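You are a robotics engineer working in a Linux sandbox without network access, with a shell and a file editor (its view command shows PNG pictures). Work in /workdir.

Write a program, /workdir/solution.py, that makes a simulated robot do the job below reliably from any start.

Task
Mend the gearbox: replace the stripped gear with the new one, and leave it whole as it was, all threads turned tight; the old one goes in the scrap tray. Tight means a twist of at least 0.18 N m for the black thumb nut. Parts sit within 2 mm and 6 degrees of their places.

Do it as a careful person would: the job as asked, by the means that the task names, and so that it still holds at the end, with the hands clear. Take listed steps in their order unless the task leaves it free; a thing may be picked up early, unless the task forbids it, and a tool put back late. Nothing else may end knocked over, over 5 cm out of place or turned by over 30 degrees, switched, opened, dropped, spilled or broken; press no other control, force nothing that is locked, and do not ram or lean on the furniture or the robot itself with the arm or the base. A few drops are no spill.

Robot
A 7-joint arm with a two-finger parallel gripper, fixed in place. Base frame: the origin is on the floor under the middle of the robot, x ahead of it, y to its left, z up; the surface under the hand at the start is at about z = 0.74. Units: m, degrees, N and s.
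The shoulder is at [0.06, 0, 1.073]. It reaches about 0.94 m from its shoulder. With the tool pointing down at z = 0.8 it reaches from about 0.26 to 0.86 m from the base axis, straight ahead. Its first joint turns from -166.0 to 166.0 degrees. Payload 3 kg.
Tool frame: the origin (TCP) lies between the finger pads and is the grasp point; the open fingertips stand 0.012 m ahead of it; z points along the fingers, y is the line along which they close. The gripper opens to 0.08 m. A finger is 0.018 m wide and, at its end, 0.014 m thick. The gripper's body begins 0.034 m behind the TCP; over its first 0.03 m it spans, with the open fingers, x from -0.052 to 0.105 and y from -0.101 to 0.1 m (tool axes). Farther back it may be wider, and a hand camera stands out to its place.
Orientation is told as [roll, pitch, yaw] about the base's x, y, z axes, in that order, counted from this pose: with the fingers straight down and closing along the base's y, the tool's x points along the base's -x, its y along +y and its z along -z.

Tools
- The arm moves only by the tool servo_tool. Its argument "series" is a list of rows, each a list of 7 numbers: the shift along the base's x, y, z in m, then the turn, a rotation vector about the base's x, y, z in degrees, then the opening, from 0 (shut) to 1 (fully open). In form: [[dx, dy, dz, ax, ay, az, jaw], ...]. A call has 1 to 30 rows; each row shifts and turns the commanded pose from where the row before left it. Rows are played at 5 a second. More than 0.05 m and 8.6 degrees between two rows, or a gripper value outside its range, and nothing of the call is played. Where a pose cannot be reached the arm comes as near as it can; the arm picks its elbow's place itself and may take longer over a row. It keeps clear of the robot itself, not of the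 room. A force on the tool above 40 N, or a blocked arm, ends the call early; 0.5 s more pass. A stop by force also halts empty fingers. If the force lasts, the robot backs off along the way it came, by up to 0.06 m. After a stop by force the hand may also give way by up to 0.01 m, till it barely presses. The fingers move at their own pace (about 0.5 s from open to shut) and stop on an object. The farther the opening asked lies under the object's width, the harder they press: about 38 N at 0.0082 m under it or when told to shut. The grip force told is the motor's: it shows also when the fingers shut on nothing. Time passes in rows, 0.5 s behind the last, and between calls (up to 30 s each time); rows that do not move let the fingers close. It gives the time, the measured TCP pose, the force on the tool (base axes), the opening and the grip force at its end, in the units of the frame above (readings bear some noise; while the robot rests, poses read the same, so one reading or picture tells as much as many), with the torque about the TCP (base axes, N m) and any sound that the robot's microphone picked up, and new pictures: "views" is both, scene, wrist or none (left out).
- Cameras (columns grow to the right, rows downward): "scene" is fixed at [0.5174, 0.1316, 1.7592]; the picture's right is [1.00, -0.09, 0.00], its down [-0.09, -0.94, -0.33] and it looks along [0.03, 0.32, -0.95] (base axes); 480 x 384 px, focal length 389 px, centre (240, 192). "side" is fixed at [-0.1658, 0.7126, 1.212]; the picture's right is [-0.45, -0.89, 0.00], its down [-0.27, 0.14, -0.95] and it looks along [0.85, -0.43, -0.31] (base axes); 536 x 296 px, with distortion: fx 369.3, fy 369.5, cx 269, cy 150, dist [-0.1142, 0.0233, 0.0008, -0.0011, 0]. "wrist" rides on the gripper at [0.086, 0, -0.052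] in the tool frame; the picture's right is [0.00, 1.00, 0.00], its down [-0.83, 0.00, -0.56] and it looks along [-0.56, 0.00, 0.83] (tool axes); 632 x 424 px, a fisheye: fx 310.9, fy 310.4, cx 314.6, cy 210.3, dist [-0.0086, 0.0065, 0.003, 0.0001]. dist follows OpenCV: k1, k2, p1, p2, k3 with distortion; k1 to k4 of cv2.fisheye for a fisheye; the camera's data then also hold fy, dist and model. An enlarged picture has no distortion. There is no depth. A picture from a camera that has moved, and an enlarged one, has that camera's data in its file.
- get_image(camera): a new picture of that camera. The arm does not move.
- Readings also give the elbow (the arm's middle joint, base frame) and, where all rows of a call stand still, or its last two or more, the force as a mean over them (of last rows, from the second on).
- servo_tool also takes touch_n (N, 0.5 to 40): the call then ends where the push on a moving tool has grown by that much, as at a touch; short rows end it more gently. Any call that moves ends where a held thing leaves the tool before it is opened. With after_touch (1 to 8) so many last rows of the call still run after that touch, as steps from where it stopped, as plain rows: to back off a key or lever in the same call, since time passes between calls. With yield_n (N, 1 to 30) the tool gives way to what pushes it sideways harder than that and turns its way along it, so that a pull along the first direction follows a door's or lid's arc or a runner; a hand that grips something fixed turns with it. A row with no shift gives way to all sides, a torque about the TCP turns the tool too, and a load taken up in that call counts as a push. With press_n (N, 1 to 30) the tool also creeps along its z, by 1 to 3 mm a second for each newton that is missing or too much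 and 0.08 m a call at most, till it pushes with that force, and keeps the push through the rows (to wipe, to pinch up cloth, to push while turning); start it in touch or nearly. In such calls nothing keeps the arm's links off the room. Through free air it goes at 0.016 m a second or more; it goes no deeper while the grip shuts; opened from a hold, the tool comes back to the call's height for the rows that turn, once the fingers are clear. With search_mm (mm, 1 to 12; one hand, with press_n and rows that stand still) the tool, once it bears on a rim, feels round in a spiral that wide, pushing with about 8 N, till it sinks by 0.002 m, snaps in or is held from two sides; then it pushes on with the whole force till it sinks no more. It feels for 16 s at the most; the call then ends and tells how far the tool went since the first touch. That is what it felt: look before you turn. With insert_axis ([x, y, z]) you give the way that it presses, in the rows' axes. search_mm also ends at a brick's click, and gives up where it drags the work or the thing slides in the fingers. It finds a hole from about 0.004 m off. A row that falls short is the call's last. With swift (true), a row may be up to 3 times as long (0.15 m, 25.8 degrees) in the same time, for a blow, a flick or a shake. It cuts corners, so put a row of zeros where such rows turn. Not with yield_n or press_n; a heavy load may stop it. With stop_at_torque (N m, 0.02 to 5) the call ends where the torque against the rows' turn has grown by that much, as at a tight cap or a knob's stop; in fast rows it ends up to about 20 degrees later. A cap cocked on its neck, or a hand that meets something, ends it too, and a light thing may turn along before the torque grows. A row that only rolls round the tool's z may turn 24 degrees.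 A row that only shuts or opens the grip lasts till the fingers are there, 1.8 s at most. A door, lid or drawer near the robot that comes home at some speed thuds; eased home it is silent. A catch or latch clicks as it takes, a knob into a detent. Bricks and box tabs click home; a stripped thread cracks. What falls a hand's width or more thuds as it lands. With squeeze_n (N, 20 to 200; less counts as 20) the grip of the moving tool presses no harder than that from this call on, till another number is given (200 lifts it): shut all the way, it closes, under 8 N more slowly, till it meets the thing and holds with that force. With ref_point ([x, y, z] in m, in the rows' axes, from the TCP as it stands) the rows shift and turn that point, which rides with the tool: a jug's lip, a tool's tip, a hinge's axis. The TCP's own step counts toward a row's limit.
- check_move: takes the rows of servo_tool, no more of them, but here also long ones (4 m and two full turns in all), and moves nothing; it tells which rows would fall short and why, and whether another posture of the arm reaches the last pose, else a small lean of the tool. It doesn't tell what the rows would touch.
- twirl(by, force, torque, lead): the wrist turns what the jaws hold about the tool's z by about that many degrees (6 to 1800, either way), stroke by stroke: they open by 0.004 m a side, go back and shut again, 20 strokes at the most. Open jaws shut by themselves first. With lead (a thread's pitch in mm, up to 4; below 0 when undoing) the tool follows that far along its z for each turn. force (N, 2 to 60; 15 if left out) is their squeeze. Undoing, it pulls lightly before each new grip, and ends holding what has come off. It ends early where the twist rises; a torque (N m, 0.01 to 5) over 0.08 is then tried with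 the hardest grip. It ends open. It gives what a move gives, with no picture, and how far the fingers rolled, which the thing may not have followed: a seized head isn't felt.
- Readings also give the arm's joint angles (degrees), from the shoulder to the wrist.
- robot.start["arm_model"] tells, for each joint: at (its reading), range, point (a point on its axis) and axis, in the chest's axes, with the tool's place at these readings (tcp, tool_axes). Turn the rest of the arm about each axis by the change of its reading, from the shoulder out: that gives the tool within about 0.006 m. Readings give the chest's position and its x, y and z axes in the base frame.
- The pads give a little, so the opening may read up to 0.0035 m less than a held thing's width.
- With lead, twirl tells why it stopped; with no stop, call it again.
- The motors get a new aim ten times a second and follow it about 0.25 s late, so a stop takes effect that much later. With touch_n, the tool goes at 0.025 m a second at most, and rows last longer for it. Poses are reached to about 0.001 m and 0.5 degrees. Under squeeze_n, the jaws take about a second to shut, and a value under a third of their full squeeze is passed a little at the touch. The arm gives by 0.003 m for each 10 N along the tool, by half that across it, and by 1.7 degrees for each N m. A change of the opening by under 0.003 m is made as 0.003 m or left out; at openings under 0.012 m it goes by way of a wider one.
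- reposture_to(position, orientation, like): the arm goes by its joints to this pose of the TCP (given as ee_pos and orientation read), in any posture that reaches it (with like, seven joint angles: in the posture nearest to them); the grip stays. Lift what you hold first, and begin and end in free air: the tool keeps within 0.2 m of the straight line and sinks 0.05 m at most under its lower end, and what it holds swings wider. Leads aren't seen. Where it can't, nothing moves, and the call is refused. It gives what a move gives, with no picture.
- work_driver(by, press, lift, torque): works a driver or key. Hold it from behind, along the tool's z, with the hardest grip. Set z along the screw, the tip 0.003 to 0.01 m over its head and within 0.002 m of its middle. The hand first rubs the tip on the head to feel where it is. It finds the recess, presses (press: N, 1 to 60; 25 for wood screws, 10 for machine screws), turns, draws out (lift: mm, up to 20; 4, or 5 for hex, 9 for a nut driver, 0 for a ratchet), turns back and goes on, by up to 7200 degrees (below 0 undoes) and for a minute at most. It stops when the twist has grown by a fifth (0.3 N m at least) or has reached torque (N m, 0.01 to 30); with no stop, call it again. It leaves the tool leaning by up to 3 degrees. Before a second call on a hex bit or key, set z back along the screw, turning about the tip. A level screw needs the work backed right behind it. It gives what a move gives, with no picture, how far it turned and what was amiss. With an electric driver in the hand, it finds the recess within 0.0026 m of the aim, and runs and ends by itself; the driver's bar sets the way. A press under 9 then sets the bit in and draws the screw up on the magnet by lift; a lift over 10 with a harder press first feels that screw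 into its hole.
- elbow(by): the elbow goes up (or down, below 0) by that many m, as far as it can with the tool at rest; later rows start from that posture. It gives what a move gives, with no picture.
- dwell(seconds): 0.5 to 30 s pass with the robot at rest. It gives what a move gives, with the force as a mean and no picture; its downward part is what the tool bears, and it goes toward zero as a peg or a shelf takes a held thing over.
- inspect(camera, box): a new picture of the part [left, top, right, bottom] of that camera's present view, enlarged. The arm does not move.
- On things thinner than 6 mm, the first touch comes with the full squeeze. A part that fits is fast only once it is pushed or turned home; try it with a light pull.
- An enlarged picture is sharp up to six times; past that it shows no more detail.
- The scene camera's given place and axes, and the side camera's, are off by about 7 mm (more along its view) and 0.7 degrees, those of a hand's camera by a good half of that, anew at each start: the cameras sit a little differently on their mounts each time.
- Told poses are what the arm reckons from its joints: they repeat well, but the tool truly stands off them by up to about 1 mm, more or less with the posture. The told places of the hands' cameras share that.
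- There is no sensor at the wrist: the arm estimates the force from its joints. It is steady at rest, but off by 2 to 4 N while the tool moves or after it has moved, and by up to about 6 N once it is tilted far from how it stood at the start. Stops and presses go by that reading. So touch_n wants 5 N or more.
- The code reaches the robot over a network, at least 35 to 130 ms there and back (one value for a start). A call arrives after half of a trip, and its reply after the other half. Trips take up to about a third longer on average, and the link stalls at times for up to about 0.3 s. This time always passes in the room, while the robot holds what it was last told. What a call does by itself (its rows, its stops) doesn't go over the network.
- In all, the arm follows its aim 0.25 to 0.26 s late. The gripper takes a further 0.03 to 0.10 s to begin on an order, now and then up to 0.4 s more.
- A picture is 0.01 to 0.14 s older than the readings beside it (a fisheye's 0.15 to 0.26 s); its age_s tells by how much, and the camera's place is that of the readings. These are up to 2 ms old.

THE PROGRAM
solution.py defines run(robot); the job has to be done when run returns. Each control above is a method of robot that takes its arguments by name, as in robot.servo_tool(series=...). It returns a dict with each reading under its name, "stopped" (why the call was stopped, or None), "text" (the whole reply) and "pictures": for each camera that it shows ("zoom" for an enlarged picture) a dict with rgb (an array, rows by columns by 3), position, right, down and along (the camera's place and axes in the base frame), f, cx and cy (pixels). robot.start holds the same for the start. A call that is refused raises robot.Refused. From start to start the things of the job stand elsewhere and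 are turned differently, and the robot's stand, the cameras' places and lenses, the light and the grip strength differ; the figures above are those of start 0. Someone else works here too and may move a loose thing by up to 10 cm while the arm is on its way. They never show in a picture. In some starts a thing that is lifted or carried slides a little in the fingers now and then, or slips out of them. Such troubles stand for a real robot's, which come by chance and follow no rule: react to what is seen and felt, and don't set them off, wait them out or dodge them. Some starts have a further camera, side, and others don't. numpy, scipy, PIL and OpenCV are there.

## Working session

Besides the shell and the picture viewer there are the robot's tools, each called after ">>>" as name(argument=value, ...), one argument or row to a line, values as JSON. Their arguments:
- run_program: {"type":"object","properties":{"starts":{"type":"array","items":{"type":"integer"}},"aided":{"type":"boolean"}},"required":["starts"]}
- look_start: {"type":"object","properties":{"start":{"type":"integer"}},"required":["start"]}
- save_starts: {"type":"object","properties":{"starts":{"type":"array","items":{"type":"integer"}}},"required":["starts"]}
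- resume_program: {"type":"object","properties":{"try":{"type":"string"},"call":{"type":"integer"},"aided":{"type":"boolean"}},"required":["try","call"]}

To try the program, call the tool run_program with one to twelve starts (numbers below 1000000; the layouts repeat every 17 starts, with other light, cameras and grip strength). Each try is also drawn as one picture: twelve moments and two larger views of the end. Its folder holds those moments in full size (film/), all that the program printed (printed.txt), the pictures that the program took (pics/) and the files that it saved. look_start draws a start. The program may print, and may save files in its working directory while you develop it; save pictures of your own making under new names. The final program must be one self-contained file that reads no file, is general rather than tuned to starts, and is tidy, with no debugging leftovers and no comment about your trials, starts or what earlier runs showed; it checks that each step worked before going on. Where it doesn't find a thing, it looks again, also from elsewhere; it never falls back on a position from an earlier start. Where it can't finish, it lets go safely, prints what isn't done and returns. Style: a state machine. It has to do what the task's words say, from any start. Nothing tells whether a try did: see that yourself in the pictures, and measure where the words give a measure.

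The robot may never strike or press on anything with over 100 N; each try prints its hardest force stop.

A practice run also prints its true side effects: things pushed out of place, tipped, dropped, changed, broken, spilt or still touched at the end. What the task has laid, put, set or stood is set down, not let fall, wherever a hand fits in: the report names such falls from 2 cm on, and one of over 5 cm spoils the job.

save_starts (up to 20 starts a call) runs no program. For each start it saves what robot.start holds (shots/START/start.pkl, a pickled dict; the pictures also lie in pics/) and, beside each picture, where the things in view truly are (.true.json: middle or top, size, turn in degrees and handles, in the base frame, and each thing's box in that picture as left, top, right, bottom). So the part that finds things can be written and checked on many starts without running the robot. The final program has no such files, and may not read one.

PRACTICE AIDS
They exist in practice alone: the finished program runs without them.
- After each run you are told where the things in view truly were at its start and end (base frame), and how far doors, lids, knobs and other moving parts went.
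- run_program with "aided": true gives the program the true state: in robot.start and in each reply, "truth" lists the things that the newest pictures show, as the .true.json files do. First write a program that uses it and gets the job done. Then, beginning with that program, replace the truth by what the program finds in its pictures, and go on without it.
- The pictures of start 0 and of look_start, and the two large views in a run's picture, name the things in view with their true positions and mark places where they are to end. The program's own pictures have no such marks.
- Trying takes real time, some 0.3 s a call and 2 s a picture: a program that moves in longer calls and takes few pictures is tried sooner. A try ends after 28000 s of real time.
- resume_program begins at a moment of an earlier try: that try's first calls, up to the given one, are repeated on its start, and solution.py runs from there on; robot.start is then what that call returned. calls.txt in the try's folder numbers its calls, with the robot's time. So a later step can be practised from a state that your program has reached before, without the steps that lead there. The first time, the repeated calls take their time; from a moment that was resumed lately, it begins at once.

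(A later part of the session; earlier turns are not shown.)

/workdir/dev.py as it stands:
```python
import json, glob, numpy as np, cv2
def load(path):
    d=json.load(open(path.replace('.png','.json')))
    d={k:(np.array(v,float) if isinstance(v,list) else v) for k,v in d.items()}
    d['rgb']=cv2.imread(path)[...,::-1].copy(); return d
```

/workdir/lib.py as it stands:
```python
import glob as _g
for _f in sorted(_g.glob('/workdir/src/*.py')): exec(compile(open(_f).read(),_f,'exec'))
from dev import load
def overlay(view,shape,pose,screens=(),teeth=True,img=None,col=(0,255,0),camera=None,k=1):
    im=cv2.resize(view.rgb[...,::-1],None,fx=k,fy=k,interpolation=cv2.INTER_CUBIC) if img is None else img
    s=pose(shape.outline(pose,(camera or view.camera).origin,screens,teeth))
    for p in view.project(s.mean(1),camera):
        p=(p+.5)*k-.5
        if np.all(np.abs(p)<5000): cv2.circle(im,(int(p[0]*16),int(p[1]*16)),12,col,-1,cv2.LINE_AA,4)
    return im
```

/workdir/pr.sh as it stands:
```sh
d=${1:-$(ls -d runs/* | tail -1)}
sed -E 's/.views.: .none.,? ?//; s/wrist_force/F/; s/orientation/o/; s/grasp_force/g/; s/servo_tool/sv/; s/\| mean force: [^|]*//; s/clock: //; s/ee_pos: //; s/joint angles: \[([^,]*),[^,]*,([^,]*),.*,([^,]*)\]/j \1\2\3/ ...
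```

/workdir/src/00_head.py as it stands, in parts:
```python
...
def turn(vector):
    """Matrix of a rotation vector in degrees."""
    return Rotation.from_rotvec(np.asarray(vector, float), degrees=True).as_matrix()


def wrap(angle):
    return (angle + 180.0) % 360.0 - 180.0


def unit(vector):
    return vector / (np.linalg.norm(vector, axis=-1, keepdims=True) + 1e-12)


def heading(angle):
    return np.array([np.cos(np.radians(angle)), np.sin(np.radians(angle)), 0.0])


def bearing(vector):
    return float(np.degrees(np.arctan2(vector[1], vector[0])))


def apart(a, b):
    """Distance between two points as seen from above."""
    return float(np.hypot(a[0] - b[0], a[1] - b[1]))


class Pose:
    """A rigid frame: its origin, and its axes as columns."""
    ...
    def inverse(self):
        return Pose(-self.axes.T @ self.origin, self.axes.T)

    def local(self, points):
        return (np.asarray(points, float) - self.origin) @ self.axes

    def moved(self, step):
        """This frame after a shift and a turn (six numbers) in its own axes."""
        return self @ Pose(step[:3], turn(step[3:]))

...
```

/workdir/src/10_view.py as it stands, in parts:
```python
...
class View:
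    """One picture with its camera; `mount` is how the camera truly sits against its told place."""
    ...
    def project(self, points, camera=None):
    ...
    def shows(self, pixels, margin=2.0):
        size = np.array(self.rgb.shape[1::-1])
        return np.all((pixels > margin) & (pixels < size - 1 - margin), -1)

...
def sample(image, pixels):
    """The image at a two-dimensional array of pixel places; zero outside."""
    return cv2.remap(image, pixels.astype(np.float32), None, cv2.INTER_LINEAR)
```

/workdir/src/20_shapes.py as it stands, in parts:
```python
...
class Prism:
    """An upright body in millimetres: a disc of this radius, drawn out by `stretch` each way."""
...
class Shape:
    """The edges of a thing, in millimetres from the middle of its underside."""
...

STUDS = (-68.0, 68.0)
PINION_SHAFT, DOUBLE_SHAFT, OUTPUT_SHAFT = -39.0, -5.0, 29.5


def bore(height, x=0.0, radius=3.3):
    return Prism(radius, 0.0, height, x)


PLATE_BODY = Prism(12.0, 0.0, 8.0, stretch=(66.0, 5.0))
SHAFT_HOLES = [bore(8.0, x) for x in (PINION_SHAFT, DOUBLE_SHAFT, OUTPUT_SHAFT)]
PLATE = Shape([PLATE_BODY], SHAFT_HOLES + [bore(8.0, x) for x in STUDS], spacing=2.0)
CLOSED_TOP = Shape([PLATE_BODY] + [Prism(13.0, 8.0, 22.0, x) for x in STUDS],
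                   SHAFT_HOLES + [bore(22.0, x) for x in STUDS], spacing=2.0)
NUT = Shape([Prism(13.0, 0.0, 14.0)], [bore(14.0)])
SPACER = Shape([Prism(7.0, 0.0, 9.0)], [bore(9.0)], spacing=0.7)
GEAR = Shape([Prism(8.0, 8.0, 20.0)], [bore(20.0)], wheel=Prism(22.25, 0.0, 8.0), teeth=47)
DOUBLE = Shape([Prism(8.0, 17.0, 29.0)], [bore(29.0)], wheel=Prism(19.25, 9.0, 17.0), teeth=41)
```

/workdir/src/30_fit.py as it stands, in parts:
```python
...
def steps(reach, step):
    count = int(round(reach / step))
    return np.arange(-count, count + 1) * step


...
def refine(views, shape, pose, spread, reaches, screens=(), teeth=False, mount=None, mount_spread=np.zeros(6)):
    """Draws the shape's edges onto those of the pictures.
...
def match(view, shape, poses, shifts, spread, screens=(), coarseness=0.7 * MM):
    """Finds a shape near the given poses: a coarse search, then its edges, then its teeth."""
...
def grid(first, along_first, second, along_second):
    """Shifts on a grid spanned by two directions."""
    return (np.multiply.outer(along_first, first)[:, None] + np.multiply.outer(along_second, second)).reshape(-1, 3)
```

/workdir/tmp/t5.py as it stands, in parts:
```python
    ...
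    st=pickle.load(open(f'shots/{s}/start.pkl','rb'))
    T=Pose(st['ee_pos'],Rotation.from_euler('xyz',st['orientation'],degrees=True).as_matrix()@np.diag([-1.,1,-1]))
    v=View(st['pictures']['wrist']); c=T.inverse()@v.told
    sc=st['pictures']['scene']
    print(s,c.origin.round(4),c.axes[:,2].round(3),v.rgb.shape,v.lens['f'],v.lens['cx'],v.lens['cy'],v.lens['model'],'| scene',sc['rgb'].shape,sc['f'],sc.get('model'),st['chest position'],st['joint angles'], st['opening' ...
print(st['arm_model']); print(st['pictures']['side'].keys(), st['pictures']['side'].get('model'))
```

```bash
cd /workdir
sh pr.sh runs/008_start8 | grep -v '^  ' | cut -c1-230 | head -32; sh pr.sh runs/011_start8 | grep -v '^  ' | cut -c1-200 | head -50
```

```text
2 sv {} -> 339.5 [0.6511,0.1392,0.8301] o: [-0.2,0.2,0.2] F: [0.9,4.2,-0.2] M: [-0.29,0.11,-0.05] w: 0.0299 g: 0.0 j -22.2 36.5 34.8
3 sv {} -> 340.2 [0.651,0.1396,0.83] o: [-0.3,0.3,0.3] F: [0.7,4.0,0.2] M: [-0.29,0.04,-0.04] w: 0.0299 g: 0.2 j -22.1 36.5 34.8
4 sv {} -> 341.6 [0.6525,0.139,0.7704] o: [-2.5,0.0,-0.2] F: [-2.9,1.7,20.2] M: [-1.79,0.18,-0.18] w: 0.0299 g: 0.0 j -17.1 30.8 40.1
5 sv {'squeeze_n': 30} -> 343.2 [0.6526,0.1389,0.7702] o: [-2.6,-0.3,-0.2] F: [-1.9,0.4,20.7] M: [-1.7,0.29,-0.42] w: 0.015 g: 24.8 j -16.8 30.5 40.4
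6 sv {} -> 344.4 [0.6508,0.1395,0.8492] o: [0.1,0.3,-0.1] F: [-0.7,1.7,0.1] M: [-0.13,-0.02,-0.17] w: 0.015 g: 24.8 j -24.5 39.3 34.5
7 sv {} -> 347.3 [0.64,-0.0404,0.8497] o: [-0.1,0.1,89.6] F: [0.6,2.6,-1.5] M: [-0.04,0.01,-0.17] w: 0.015 g: 25.2 j -55.8 53.3 -63.7
8 sv {} -> 348.4 [0.6402,-0.0401,0.8218] o: [0.0,0.4,90.2] F: [1.5,3.6,0.4] M: [-0.22,0.28,-0.09] w: 0.015 g: 25.4 j -52.9 49.7 -62.5
9 sv {} -> 349.3 [0.6399,-0.0407,0.8225] o: [0.0,0.4,90.2] F: [1.3,4.0,0.9] M: [-0.26,0.11,-0.15] w: 0.015 g: 24.6 j -53.0 49.8 -62.7
10 sv {} -> 350.3 [0.6399,-0.0406,0.8223] o: [0.0,0.4,90.2] F: [1.2,3.7,0.9] M: [-0.26,0.11,-0.16] w: 0.015 g: 25.1 j -53.0 49.8 -62.6
12 sv {} -> 351.1 [0.6402,-0.0403,0.8185] o: [0.0,0.3,90.2] F: [1.3,4.2,0.0] M: [-0.17,0.07,0.01] w: 0.015 g: 24.8 j -52.7 49.3 -62.5
13 sv {} -> 351.8 [0.6399,-0.0401,0.816] o: [0.0,0.4,90.2] F: [1.5,3.1,2.0] M: [-0.13,0.15,0.0] w: 0.015 g: 24.9 j -52.4 49.0 -62.3
14 sv {} -> 352.6 [0.6399,-0.0399,0.813] o: [-0.1,0.3,90.3] F: [0.9,5.8,2.7] M: [-0.22,0.03,-0.08] w: 0.015 g: 24.3 j -52.2 48.7 -62.2
15 sv {} -> 353.3 [0.6397,-0.0398,0.811] o: [-0.1,0.4,90.3] F: [0.8,5.9,3.1] M: [-0.25,0.11,-0.09] w: 0.015 g: 25.1 j -52.0 48.4 -62.0
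16 sv {'touch_n': 8} -> 355.4 [0.6399,-0.0394,0.7886] o: [0.0,0.4,90.2] F: [1.5,2.2,0.4] M: [0.04,0.32,0.01] w: 0.015 g: 24.7 j -49.8 45.7 -60.7 stopped in row 8: touch
18 sv {} -> 356.4 [0.6396,-0.0403,0.7885] o: [-0.1,0.4,90.2] F: [1.9,1.1,0.2] M: [-0.01,0.38,-0.06] w: 0.0299 g: 0.1 j -49.9 45.7 -60.8
19 sv {} -> 357.4 [0.639,-0.0407,0.8589] o: [-0.2,-0.1,90.2] F: [2.1,2.7,0.8] M: [-0.28,0.2,-0.11] w: 0.0299 g: 0.0 j -55.7 53.2 -65.8
20 sv {} -> 360.3 [0.5293,-0.0417,0.83] o: [-0.1,-0.5,-0.3] F: [-0.9,2.0,1.5] M: [0.03,-0.08,-0.17] w: 0.0299 g: 0.1 j -49.8 40.4 16.8
21 sv {} -> 361.1 [0.5295,-0.0417,0.83] o: [-0.1,-0.5,-0.1] F: [-0.9,1.9,1.6] M: [0.05,-0.08,-0.19] w: 0.0299 g: 0.0 j -49.8 40.5 16.6
22 sv {} -> 362.4 [0.5291,-0.0417,0.7532] o: [0.0,-0.3,0.0] F: [-0.6,3.0,0.3] M: [-0.21,-0.02,-0.03] w: 0.0299 g: 0.0 j -38.9 26.5 28.0
23 sv {'squeeze_n': 20} -> 364.2 [0.5292,-0.0419,0.7533] o: [0.0,-0.3,0.0] F: [-0.5,2.9,0.2] M: [-0.19,-0.03,-0.04] w: 0.0129 g: 19.9 j -38.9 26.5 28.0
24 sv {} -> 365.3 [0.5292,-0.0423,0.8503] o: [0.0,-0.3,-0.1] F: [0.4,2.8,0.4] M: [-0.12,0.12,-0.14] w: 0.0129 g: 19.7 j -52.8 44.4 12.5
25 sv {} -> 368.2 [0.6404,-0.0422,0.85] o: [-0.2,-0.1,89.6] F: [0.3,3.1,2.5] M: [-0.39,0.1,0.02] w: 0.0129 g: 20.2 j -55.0 52.1 -64.8
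26 sv {} -> 369.2 [0.6411,-0.0432,0.812] o: [-0.1,-0.2,89.9] F: [0.3,2.9,0.5] M: [-0.07,0.08,-0.15] w: 0.0129 g: 20.3 j -52.4 48.4 -62.7
27 sv {} -> 370.2 [0.6406,-0.041,0.8119] o: [-0.1,-0.2,89.9] F: [1.3,2.9,0.7] M: [-0.13,0.17,-0.17] w: 0.0129 g: 20.6 j -52.2 48.5 -62.5
28 sv {} -> 371.1 [0.6415,-0.0413,0.8117] o: [-0.1,-0.2,89.9] F: [1.0,2.9,0.7] M: [-0.25,0.12,-0.08] w: 0.0129 g: 19.6 j -52.1 48.4 -62.5
30 sv {} -> 371.9 [0.6416,-0.0412,0.8089] o: [-0.1,-0.2,89.9] F: [1.8,3.4,0.5] M: [-0.2,0.27,0.01] w: 0.0129 g: 19.9 j -51.8 48.1 -62.4
31 sv {} -> 372.7 [0.641,-0.0421,0.8068] o: [0.0,-0.2,89.9] F: [1.1,3.7,2.8] M: [-0.19,0.2,-0.06] w: 0.0129 g: 20.4 j -51.8 47.8 -62.4
32 sv {} -> 373.6 [0.6401,-0.0417,0.802] o: [0.1,-0.2,89.9] F: [-1.0,4.5,0.8] M: [-0.13,0.17,0.08] w: 0.0129 g: 20.2 j -51.4 47.3 -62.2
33 sv {'touch_n': 8} -> 375.2 [0.6401,-0.0419,0.7925] o: [0.0,-0.2,89.9] F: [-4.7,4.5,2.6] M: [-0.29,-0.07,0.05] w: 0.0129 g: 20.6 j -50.5 46.1 -61.6 stopped in row 4: touch
34 sv {} -> 376.6 [0.6402,-0.0419,0.7925] o: [-0.1,-0.2,89.9] F: [-0.2,3.7,0.9] M: [-0.29,-0.08,0.06] w: 0.0299 g: 0.0 j -50.5 46.1 -61.6
35 sv {} -> 377.5 [0.6409,-0.0419,0.8516] o: [0.0,-0.2,89.9] F: [0.5,3.4,2.0] M: [-0.15,0.08,-0.06] w: 0.0299 g: 0.0 j -54.9 52.2 -65.4
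36 sv {} -> 380.5 [0.5294,0.0202,0.8297] o: [0.0,-0.1,-0.1] F: [-1.7,1.7,2.1] M: [-0.12,-0.23,-0.07] w: 0.0299 g: 0.1 j -42.9 41.1 24.2
2 sv {} -> 512.7 [0.6398,0.056,0.8107] o: [-0.1,0.2,150.1] F: [-0.2,3.0,0.9] M: [-0.21,0.06,-0.03] w: 0.0357 g: 0.0 j -46.4 52.9 -110.0 stops so far: 1,the hardest at 75 N
3 sv {} -> 519.2 [0.64,0.056,0.8135] o: [-0.1,0.2,150.1] F: [0.2,2.1,0.2] M: [-0.14,0.11,-0.23] w: 0.0357 g: 0.0 j -46.7 53.3 -110.1 stops so far: 1,the hardest at 75 N
4 sv {} -> 522.0 [0.6401,0.0557,0.8128] o: [-0.1,0.0,99.7] F: [0.5,2.6,1.0] M: [-0.22,0.13,-0.15] w: 0.0357 g: 0.1 j -40.9 46.6 -63.7 stops so far: 1,the hardest at 75 N
6 twirl {'by': 90,'force': 25,'torque': 0.25,'lead': 1.0} -> 529.5 [0.6398,0.0552,0.8124] o: [0.2,-0.2,10.0] F: [2.5,2.3,-0.7] M: [-0.06,0.36,-0.2] w: 0.0391 g: 0.0 j -16.4 21.0 9.0 stops so far: 1,th
{'stopped': None,'clock': 529.5,'ee_pos': [0.6398,0.0552,0.8124],'o': [0.2,-0.2,10.0],'F': [2.5,2.3,-0.7],'mean force': [1.98,1.89,-0.45],'M': [-0.06,0.36,-0.2],'w': 0.0391,'g': 0.0,'joint angles': [-
8 twirl {'by': 90,'force': 25,'torque': 0.35,'lead': 1.0} -> 537.0 [0.6402,0.0559,0.8124] o: [0.2,0.1,-79.9] F: [-0.1,1.5,1.8] M: [-0.08,-0.08,-0.13] w: 0.0398 g: 0.0 j 8.7 -3.1 83.2 stops so far: 1,t

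10 twirl {'by': 90,'force': 25,'torque': 0.6,'lead': 1.0} -> 551.7 [0.64,0.055,0.8122] o: [0.1,0.3,-109.5] F: [1.0,3.5,-0.1] M: [-0.27,0.07,0.0] w: 0.0394 g: 0.1 j 25.1 -19.1 101.8 stops so far: 1,the

12 twirl {'by': 90,'force': 25,'torque': 2.0,'lead': 1.0} -> 572.4 [0.6399,0.0551,0.8124] o: [0.4,0.0,-79.1] F: [0.8,3.8,0.8] M: [-0.28,0.08,-0.07] w: 0.0394 g: 0.1 j 19.7 -13.7 75.2 stops so far: 1,t
```

```bash
cd /workdir && python3 - <<'E'
import re
p='src/20_shapes.py'; s=open(p).read()
i=s.index('STUDS =')
s=s[:i]+'''STUDS = (-68.0, 68.0)
PINION_SHAFT, DOUBLE_SHAFT, OUTPUT_SHAFT = -39.0, -5.0, 29.6


def bore(height, x=0.0, radius=3.3):
    return Prism(radius, 0.0, height, x)


PLATE_BODY = Prism(12.0, 0.0, 8.0, stretch=(66.0, 5.0))
SHAFT_HOLES = [bore(8.0, x, 3.6) for x in (PINION_SHAFT, DOUBLE_SHAFT, OUTPUT_SHAFT)]
PLATE = Shape([PLATE_BODY], SHAFT_HOLES + [bore(8.0, x, 3.6) for x in STUDS], spacing=2.0)
CLOSED_TOP = Shape([PLATE_BODY] + [Prism(12.6, 11.0, 22.0, x) for x in STUDS],
                   SHAFT_HOLES + [bore(22.0, x) for x in STUDS], spacing=2.0)
NUT = Shape([Prism(12.6, 3.0, 14.0)], [bore(14.0)])
SPACER = Shape([Prism(6.9, 0.0, 8.9)], [bore(9.0)], spacing=0.7)
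GEAR = Shape([Prism(7.9, 8.0, 19.9)], [bore(20.0)], wheel=Prism(23.75, 0.0, 8.0), teeth=50)
DOUBLE = Shape([Prism(7.9, 15.0, 28.9)], [bore(29.0)], wheel=Prism(20.75, 9.0, 15.0), teeth=44)

'''
open(p,'w').write(s)
E
cat > src/50_arm.py <<'E'

# ---------------------------------------------------------------------------------- the arm

DOWN = np.diag([-1.0, 1.0, -1.0])       # the tool's axes with the fingers straight down
FULL_OPENING = 0.08
FINGERTIP = 0.012
WRIST_REACH = 0.705                     # shoulder to wrist, with the elbow still a little bent
ROLL_LIMITS = (-185.0, 80.0)            # the used part of the last joint's range
ROLL_MIDDLE = -50.0


class Trouble(Exception):
    """A step did not work out as it should."""


def tool_pose(position, yaw, lean=0.0):
    """The tool turned by `yaw`, its fingers leaning by `lean` towards the camera's side."""
    return Pose(position, turn([0, 0, yaw]) @ turn([0, lean, 0]) @ DOWN)


def tool_yaw(pose):
    return bearing(pose.axes[:, 1]) - 90.0


def quantised(values, step=1e-4):
    """Rows rounded as the robot rounds them, without losing any of their sum."""
    totals = np.round(np.cumsum(values, 0) / step) * step
    return np.diff(totals, axis=0, prepend=0.0)


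class Arm:
    """Moves the tool, keeps track of where it was told to be, and takes the pictures."""

    def __init__(self, robot):
        self.robot = robot
        self.reading = robot.start
        self.shoulder = np.add(robot.start["chest position"], robot.start["arm_model"]["point"][0])
        self.aim = self.tool
        self.jaw = min(FULL_OPENING, self.opening)
        self.mount = np.zeros(6)
        wrist = View(robot.start["pictures"]["wrist"])
        self.wrist, self.camera_seat = wrist, self.tool.inverse() @ wrist.told

    # readings

    @property
    def tool(self):
        axes = Rotation.from_euler("xyz", self.reading["orientation"], degrees=True).as_matrix()
        return Pose(self.reading["ee_pos"], axes @ DOWN)

    @property
    def opening(self):
        return self.reading["opening"]

    @property
    def force(self):
        return np.array(self.reading.get("mean force") or self.reading["wrist_force"], float)

    def azimuth(self, position):
        return bearing(np.subtract(position, self.shoulder))

    def roll_at(self, pose, near=ROLL_MIDDLE):
        """About where the last joint stands with the tool at this pose."""
        return near + wrap(self.azimuth(pose.origin) - tool_yaw(pose) - near)

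    @property
    def roll(self):
        return self.roll_at(self.aim, self.reading["joint angles"][6])

    def stretch(self, pose):
        """How far from the shoulder the wrist is with the tool at this pose."""
        fingers = pose.axes[:, 2]
        flange = pose.origin - 0.207 * fingers - self.shoulder
        return float(np.linalg.norm(flange - 0.088 * unit(flange - (flange @ fingers) * fingers)))

    # moving

    def call(self, name, **arguments):
        self.reading = getattr(self.robot, name)(**arguments)
        return self.reading

    def play(self, rows, **options):
        """Plays rows of shift, turn and opening in metres; tells why they were stopped, if they were."""
        rows = np.array(rows, float)
        rows[:, :3] = quantised(rows[:, :3])
        for first in range(0, len(rows), 30):
            part = rows[first:first + 30]
            series = np.column_stack([part[:, :6], np.clip(part[:, 6] / FULL_OPENING, 0, 1)])
            stopped = self.call("servo_tool", series=series.tolist(), views="none", **options)["stopped"]
            self.jaw = part[-1, 6]
            if stopped:
                self.aim = self.tool
                return stopped
            for row in part:
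                self.aim = Pose(self.aim.origin + row[:3], turn(row[3:6]) @ self.aim.axes)
        return None

    def still(self, count=1, jaw=None):
        return [[0, 0, 0, 0, 0, 0, self.jaw if jaw is None else jaw]] * count

    def line_to(self, goal, count, roll=None):
        """Poses from the aim to the goal, the last joint turning inside its range."""
        start = self.aim
        swing = wrap(self.azimuth(goal.origin) - self.azimuth(start.origin))
        spin = swing - ((self.roll_at(goal) if roll is None else roll) - self.roll)
        rest = Rotation.from_matrix(goal.axes @ (turn([0, 0, spin]) @ start.axes).T).as_rotvec(degrees=True)
        count = max(count, int(np.ceil(np.hypot(spin, np.linalg.norm(rest)) / 8.0)), 1)
        return [Pose(start.origin + part * (goal.origin - start.origin),
                     turn(part * rest) @ turn([0, 0, part * spin]) @ start.axes)
                for part in np.arange(1, count + 1) / count]

    def follow(self, poses, rest=0, jaw=None, **options):
        rows, last = [], self.aim
        jaw = self.jaw if jaw is None else jaw
        for pose in poses:
            twist = Rotation.from_matrix(pose.axes @ last.axes.T).as_rotvec(degrees=True)
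            rows.append([*(pose.origin - last.origin), *twist, jaw])
            last = pose
        return self.play(rows + self.still(rest, jaw), **options)

    def move(self, goal, step=0.03, rest=0, jaw=None):
        """A straight move through free air."""
        count = int(np.ceil(np.linalg.norm(goal.origin - self.aim.origin) / step))
        if self.follow(self.line_to(goal, count), rest, jaw):
            raise Trouble("the arm was stopped: " + self.reading["stopped"])

    def shift(self, vector, **options):
        self.move(Pose(self.aim.origin + vector, self.aim.axes), **options)

    def settle(self, goal, tolerance=0.4 * MM):
        """Takes out what the tool still lacks of a pose that it was sent to."""
        for _ in range(3):
            lack = goal.origin - self.tool.origin
            twist = Rotation.from_matrix(goal.axes @ self.tool.axes.T).as_rotvec(degrees=True)
            if np.hypot(*lack[:2]) < tolerance and np.linalg.norm(twist) < 0.6:
                break
            if np.linalg.norm(lack) > 0.02 or np.linalg.norm(twist) > 8.0:
                raise Trouble("the tool did not get where it was sent")
            self.play([[*0.8 * lack, *0.6 * twist, self.jaw]] + self.still())

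    def feel(self, vector, push=6.0):
        """Moves slowly; tells whether something was touched on the way."""
        count = int(np.ceil(np.linalg.norm(vector) / 0.004))
        return bool(self.play([[*np.divide(vector, count), 0, 0, 0, self.jaw]] * count, touch_n=push))

    def open(self, width):
        self.play(self.still(1, width))

    def shut(self, squeeze):
        self.play(self.still(1, 0.0), squeeze_n=squeeze)

    def take_posture(self, position):
        """Goes to a place with the elbow up and the last joint in the middle of its range."""
        azimuth = self.azimuth(position)
        self.call("reposture_to", position=[float(v) for v in position],
                  orientation=[0.0, 0.0, float(wrap(azimuth - ROLL_MIDDLE))],
                  like=[azimuth, 0.0, 0.0, 120.0, 0.0, 60.0, ROLL_MIDDLE])
        self.aim = self.tool

    # looking

    def picture(self, camera="wrist"):
        mount = self.mount if camera == "wrist" else np.zeros(6)
        return View(self.robot.get_image(camera=camera)["pictures"][camera], mount)

    def close_up(self, point, radius):
        """An enlarged wrist picture of the surroundings of a point."""
        camera = (self.tool @ self.camera_seat).moved(self.mount)
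        size = np.array(self.wrist.rgb.shape[1::-1])
        half = self.wrist.lens["f"] * np.arctan2(radius, np.linalg.norm(point - camera.origin))
        half = int(np.clip(half, size[0] / 12 + 1, size[1] / 2))
        u, v = (int(c) for c in np.clip(self.wrist.project(point, camera), half, size - half))
        reply = self.robot.inspect(camera="wrist", box=[u - half, v - half, u + half, v + half])
        return View(reply["pictures"]["zoom"], self.mount)

E
cat > src/40_bench.py <<'E'

# ---------------------------------------------------------------------------------- the bench from above

EAST, NORTH = np.eye(3)[:2]
BENCH_HEIGHT = 0.74
PLATE_SEAT = 0.050                      # the plate's underside over the bench


def logs(colours):
    return np.log(np.asarray(colours, np.float32) + 8.0)


def red_bars(view, shoulder):
    """Level poses of what may be the gearbox's red plate in a wide picture, with their misfits."""
    cell, height = 0.003, BENCH_HEIGHT + PLATE_SEAT + 0.008
    axis = steps(0.95, cell)
    points = (grid(NORTH, axis, EAST, axis) + [*shoulder[:2], height]).reshape(len(axis), len(axis), 3)
    pixels = view.project(points)
    seen = view.shows(pixels) & (view.camera.local(points)[..., 2] > 0.1)
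    if seen.sum() < 100:
        return []
    colours = logs(sample(view.rgb, pixels))
    redness = colours[..., 0] - colours[..., 1]
    redness -= np.median(redness[seen])
    bars = []
    for level in (0.45, 0.65, 0.85):
        labels, count = ndimage.label(ndimage.binary_closing(seen & (redness > level)))
        for k in np.flatnonzero(np.bincount(labels.ravel(), minlength=count + 1)[1:] > 150):
            spots = points[labels == k + 1][:, :2]
            middle, sides, angle = cv2.minAreaRect(spots.astype(np.float32))
            misfit = abs(max(sides) - 0.135) / 0.035 + abs(min(sides) - 0.036) / 0.02
            if misfit < 1.8:
                yaw = angle + (0.0 if sides[0] > sides[1] else 90.0)
                bars.append((misfit, Pose.level([*middle, height - 0.008], yaw)))
    return bars

E
cat > tmp/t6.py <<'E'
import sys,pickle,json,glob,time; sys.path.insert(0,'/workdir')
from lib import *
np.set_printoptions(suppress=True,linewidth=200)
for s in range(17):
    st=pickle.load(open(f'shots/{s}/start.pkl','rb'))
    T=[t for t in json.load(open(f'shots/{s}/pics/000_scene.true.json'))['things'] if t['name']=='gearbox top plate'][0]
    out=[]
    for c,p in st['pictures'].items():
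        t=time.time();b=red_bars(View(p),np.array([.06,0,1.073]));t=time.time()-t
        out.append((c,[(round(m,1),int(1000*apart(q.origin,T['centre'])),int(wrap(2*(q.yaw-T['yaw']))/2)) for m,q in b]))
    print(s,out,round(t,2))
E
python3 tmp/t6.py
```

```text
0 [('scene', [(0.5, 5, 0), (0.4, 5, 1), (0.0, 6, 0)]), ('wrist', [(1.7, 297, 7), (0.9, 16, 1), (0.7, 17, 2)]), ('side', [(0.7, 309, 5), (1.3, 6, 2), (0.8, 8, 1)])] 0.06
1 [('scene', [(0.7, 21, 0), (0.5, 22, 0), (0.2, 22, 0)]), ('wrist', [(1.3, 8, 0), (0.9, 4, 0), (0.7, 5, 0)]), ('side', [(0.5, 269, 45), (1.0, 23, -1), (1.7, 270, 38), (0.8, 25, -1)])] 0.07
2 [('scene', [(0.3, 20, 0), (0.5, 20, 0), (0.4, 19, 0)]), ('wrist', []), ('side', [(1.2, 246, 4), (1.1, 11, 1), (0.8, 9, 2)])] 0.06
3 [('scene', [(0.7, 10, 0), (0.6, 11, 0), (0.6, 10, 0)]), ('wrist', [(1.4, 274, 10), (0.8, 10, 7), (0.4, 11, 1)]), ('side', [(0.8, 263, 45), (1.5, 12, 5), (1.4, 263, 45), (0.9, 18, -2)])] 0.06
4 [('scene', [(0.4, 14, 0), (0.3, 14, 0), (0.3, 16, 0)]), ('wrist', [(0.7, 7, 0), (1.5, 248, 0), (0.5, 7, 0), (0.5, 7, 0)]), ('side', [(1.2, 220, 3), (1.1, 9, 1), (1.6, 220, 8), (0.8, 22, -8)])] 0.06
5 [('scene', [(0.6, 11, 0), (0.4, 10, 0), (0.3, 11, 0)]), ('wrist', [(0.8, 6, 0), (1.5, 281, 4), (0.8, 6, 0), (0.4, 6, 0)]), ('side', [(1.4, 11, 4), (1.3, 278, 41), (1.0, 12, 2), (1.7, 277, 18), (0.7, 11, 3)])] 0.07
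6 [('scene', [(0.3, 4, 0), (0.3, 4, 0), (0.3, 6, -1)]), ('wrist', [(0.8, 10, 0), (1.5, 134, 87), (0.5, 10, 0), (0.6, 12, 1)]), ('side', [(1.2, 743, -90), (0.5, 304, 45), (1.3, 15, 2), (1.6, 741, -90), (0.7, 15, 0)])] 0.07
7 [('scene', [(0.3, 3, 0), (0.3, 3, 0), (0.3, 4, 0)]), ('wrist', [(1.7, 31, 0)]), ('side', [(1.3, 201, 5), (1.0, 37, 0), (0.6, 36, 5)])] 0.06
8 [('scene', [(0.3, 15, 0), (0.3, 17, 0), (0.2, 15, 0)]), ('wrist', [(0.9, 11, 0), (0.6, 13, 0), (1.7, 715, -32), (0.5, 11, 0), (1.3, 715, -30)]), ('side', [(1.3, 232, -8), (1.7, 230, -9), (1.0, 15, 2), (1.2, 16, 0)])] 0.06
9 [('scene', [(0.4, 13, 0), (0.3, 13, 0), (0.2, 14, 0)]), ('wrist', [(0.6, 11, 0), (0.6, 11, 0), (1.4, 710, -45), (0.3, 12, 0), (1.3, 706, -39)]), ('side', [(1.3, 205, 0), (0.9, 41, 0), (0.6, 40, 0), (0.5, 41, 2)])] 0.07
10 [('scene', [(0.3, 5, 0), (0.2, 5, 0), (0.5, 5, 0)]), ('wrist', []), ('side', [(1.6, 214, 45), (1.2, 3, 1), (1.6, 215, 5), (0.8, 5, 3)])] 0.06
11 [('scene', [(0.4, 3, 0), (0.1, 0, 0), (0.1, 0, 0)]), ('wrist', [(1.5, 266, 5), (0.9, 14, 0), (0.8, 13, 3)]), ('side', [(1.0, 245, 7), (0.8, 19, 1)])] 0.07
12 [('scene', [(0.3, 9, 0), (0.3, 9, 0), (0.2, 9, 0)]), ('wrist', [(0.8, 3, 0), (1.6, 335, 2), (0.8, 3, 0), (1.6, 335, 4), (0.8, 4, 1)]), ('side', [(0.5, 319, 38), (1.4, 1, 3), (1.3, 317, 38), (0.9, 7, -4)])] 0.07
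13 [('scene', [(0.4, 18, 0), (0.4, 18, 1), (0.3, 17, 0)]), ('wrist', [(0.9, 707, -54), (0.5, 757, -51), (1.6, 292, 7), (1.1, 6, 1), (1.2, 707, -56), (0.8, 756, -51), (0.9, 6, 0), (1.2, 758, -53)]), ('side', [(0.6, 239, 32), (1.2, 769, 66), (0.9, 26, -3), (1.5, 769, 68), (1.7, 767, 71)])] 0.07
14 [('scene', [(0.3, 10, 0), (0.3, 10, 0), (0.3, 12, 0)]), ('wrist', []), ('side', [(1.3, 232, -3), (1.3, 4, 3), (0.9, 6, 3)])] 0.06
15 [('scene', [(0.6, 11, 0), (0.4, 11, 0), (0.2, 9, 0)]), ('wrist', [(0.7, 11, 0), (1.5, 317, 0), (0.3, 11, 0), (0.3, 11, 0)]), ('side', [(1.7, 294, 0), (1.1, 11, 0), (0.7, 14, 3)])] 0.06
16 [('scene', [(0.4, 9, 0), (0.2, 8, 0), (0.2, 9, 0)]), ('wrist', [(0.2, 5, 0), (1.8, 290, -3), (0.2, 5, 0), (0.2, 4, 0)]), ('side', [(1.6, 291, -3), (1.1, 3, 3), (0.7, 4, 2)])] 0.06
```

```bash
cd /workdir && python3 - <<'E'
p='src/50_arm.py'; s=open(p).read()
i=s.index('    def close_up(')
s=s[:i]+'''    def enlarged(self, name, view, camera, point, radius):
        """The surroundings of a point, enlarged from the camera that took `view` and now stands at `camera`."""
        size = np.array(view.rgb.shape[1::-1])
        half = view.lens["f"] * np.arctan2(radius, np.linalg.norm(point - camera.origin))
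        half = int(np.clip(half, size[0] / 12 + 1, size[1] / 2))
        u, v = (int(c) for c in np.clip(view.project(point, camera), half, size - half))
        reply = self.robot.inspect(camera=name, box=[u - half, v - half, u + half, v + half])
        return View(reply["pictures"]["zoom"], self.mount if name == "wrist" else np.zeros(6))

    def close_up(self, point, radius):
        return self.enlarged("wrist", self.wrist, (self.tool @ self.camera_seat).moved(self.mount), point, radius)

'''
open(p,'w').write(s)
E
cat > src/60_job.py <<'E'

# ---------------------------------------------------------------------------------- the job

def fit_top(view, guess, reach):
    """The closed gearbox's top near a guess, whichever way round it stands."""
    step = max(1.5 * MM, reach / 14)
    shifts = grid(EAST, steps(reach, step), NORTH, steps(reach, step))
    fits = [match(view, CLOSED_TOP, [guess.moved([0, 0, 0, 0, 0, half + a]) for a in steps(8, 2)], shifts,
                  [0.01, 0.01, 0.01, 1, 1, 2], coarseness=step) for half in (0, 180)]
    return max(fits, key=lambda fit: fit.quality)


class Job:
    def __init__(self, robot):
        self.robot = robot
        self.arm = Arm(robot)
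        self.box = None

    def find_gearbox(self):
        arm = self.arm
        for name in ("scene", "wrist"):
            view = View(self.robot.start["pictures"][name])
            for _, guess in sorted(red_bars(view, arm.shoulder), key=lambda bar: bar[0])[:3]:
                fit = fit_top(arm.enlarged(name, view, view.camera, guess.origin, 0.12), guess, 0.02)
                note("coarse", fit.pose.origin, fit.pose.yaw, fit.quality)
                if fit.quality > 0.45:
                    self.box = Pose.level([*fit.pose.origin[:2], guess.origin[2]], fit.pose.yaw)
                    return self.measure_gearbox

    def measure_gearbox(self):
        arm = self.arm
        azimuth = arm.azimuth(self.box.origin)
        arm.open(FULL_OPENING)
        arm.take_posture(self.box.origin - 0.22 * heading(azimuth) + 0.22 * UP)
        arm.move(tool_pose(self.box.origin + 0.16 * UP - 0.03 * heading(azimuth), azimuth - 10), step=0.045, rest=2)
        views = [arm.close_up(self.box.origin, 0.13)]
        fit = fit_top(views[0], self.box, 0.035)
        note("first", fit.pose.origin, fit.pose.yaw, fit.quality)
        box = Pose.level(fit.pose.origin, fit.pose.yaw)
        self.work_yaw = min((box.yaw, box.yaw + 180), key=lambda yaw: abs(wrap(azimuth - yaw - ROLL_MIDDLE)))
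        fits = [fit]
        for x, yaw in [(0, azimuth - 60), (STUDS[0], azimuth + 20), (0, azimuth + 170), (STUDS[1], self.work_yaw),
                       (0, self.work_yaw)]:
            arm.move(tool_pose(box([x * MM, 0, 0.075]), yaw), rest=2)
            views.append(arm.close_up(box([x * MM / 3, 0, 0.01]), 0.1))
            fits.append(fit_top(views[-1], box, 0.018))
            note("view", fits[-1].pose.origin, fits[-1].pose.yaw, fits[-1].pose.tilt, fits[-1].quality)
        box = self.calibrate(views, fits, None)
        arm.move(tool_pose(box([0.012, 0, 0.008 + FINGERTIP + 0.015]), self.work_yaw), jaw=0.0, rest=1)
        if not arm.feel(-0.03 * UP):
            raise Trouble("the plate was not felt")
        self.box = self.calibrate(views, fits, arm.tool.origin[2] - FINGERTIP - 0.008)
        arm.shift(0.04 * UP)
        return self.survey

    def calibrate(self, views, fits, height):
        """Finds how the wrist camera truly sits, and the gearbox with it, from views all round."""
        rows = np.concatenate([np.hstack([np.eye(3), -view.told.axes]) for view in views] + [0.1 * np.eye(6)[3:]])
        wanted = np.concatenate([fit.pose.origin for fit in fits] + [np.zeros(3)])
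        if height is not None:
            rows, wanted = np.vstack([rows, 100 * np.eye(6)[2]]), np.append(wanted, 100 * height)
        solution = np.linalg.lstsq(rows, wanted, rcond=None)[0]
        fit = refine(views, CLOSED_TOP, Pose.level(solution[:3], fits[-1].pose.yaw),
                     [0.003, 0.003, 0.003 * (height is None), 0, 0, 1], np.array([2, 1.5, 1, 0.7, 0.5, 0.5]) * MM,
                     mount=np.append(solution[3:], np.zeros(3)), mount_spread=[0.005] * 3 + [0.5] * 3)
        note("calib", fit.pose.origin, fit.pose.yaw, fit.mount, fit.quality)
        self.arm.mount = fit.mount
        return fit.pose

    def survey(self):
        arm = self.arm
        away = self.box.yaw + 90 if abs(wrap(self.box.yaw + 90 - arm.azimuth(self.box.origin))) < 90 else self.box.yaw - 90
        for back in (0.0, 0.2):
            arm.move(tool_pose(self.box.origin - back * heading(away) + 0.03 * heading(away - 90) + 0.23 * UP, away), step=0.045, rest=2, jaw=FULL_OPENING)
            arm.picture()
        return None


def run(robot):
    job = Job(robot)
    state = job.find_gearbox
    while state:
        state = state()
E
cat > src/90_dev.py <<'E'

# ---- development only
import pickle as _pickle, time as _time
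np.set_printoptions(suppress=True, linewidth=200, precision=4)
def note(*a):
    print('   #', *[round(x, 3) if isinstance(x, float) else x for x in a])
class Logged:
    def __init__(s, r):
        s._r = r; s.start = r.start; s.Refused = r.Refused; s.n = 0
    def __getattr__(s, name):
        def f(**k):
            try: r = getattr(s._r, name)(**k)
            except s.Refused as e:
                print('REFUSED', name, k, e); raise
            s.n += 1
            o = {a: b for a, b in k.items() if a not in ('series', 'views')}
            if 'series' in k: o['n'] = len(k['series'])
            if 'ee_pos' in r:
                j = r['joint angles']
                extra = [l for l in r['text'].split('\n') if not l.startswith(('clock', 'ee_pos', 'orientation', 'wrist_force', 'mean force', 'moment', 'opening', 'grasp_force', 'joint angles', 'elbow', 'chest', 'stops so far'))]
                print(s.n, name[:5], o, r['clock'], r['ee_pos'], r['orientation'], 'F', r.get('mean force') or r['wrist_force'], 'Mz', r['moment'][2], 'w', r['opening'], r['grasp_force'], 'j', int(j[0]), int(j[2]), int(j[6]), 'e%.2f' % r['elbow'][2], ' | '.join(extra)[:200])
            else: print(s.n, name, o)
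            return r
        return f
_run = run
def run(robot):
    _run(Logged(robot))
E
cat > build.sh <<'E'
cd /workdir; if [ "$1" = final ]; then cat src/[0-8]*.py > solution.py; else cat src/*.py > solution.py; fi; python3 -m py_compile solution.py
E
sh build.sh
```

```text
(no output)
```

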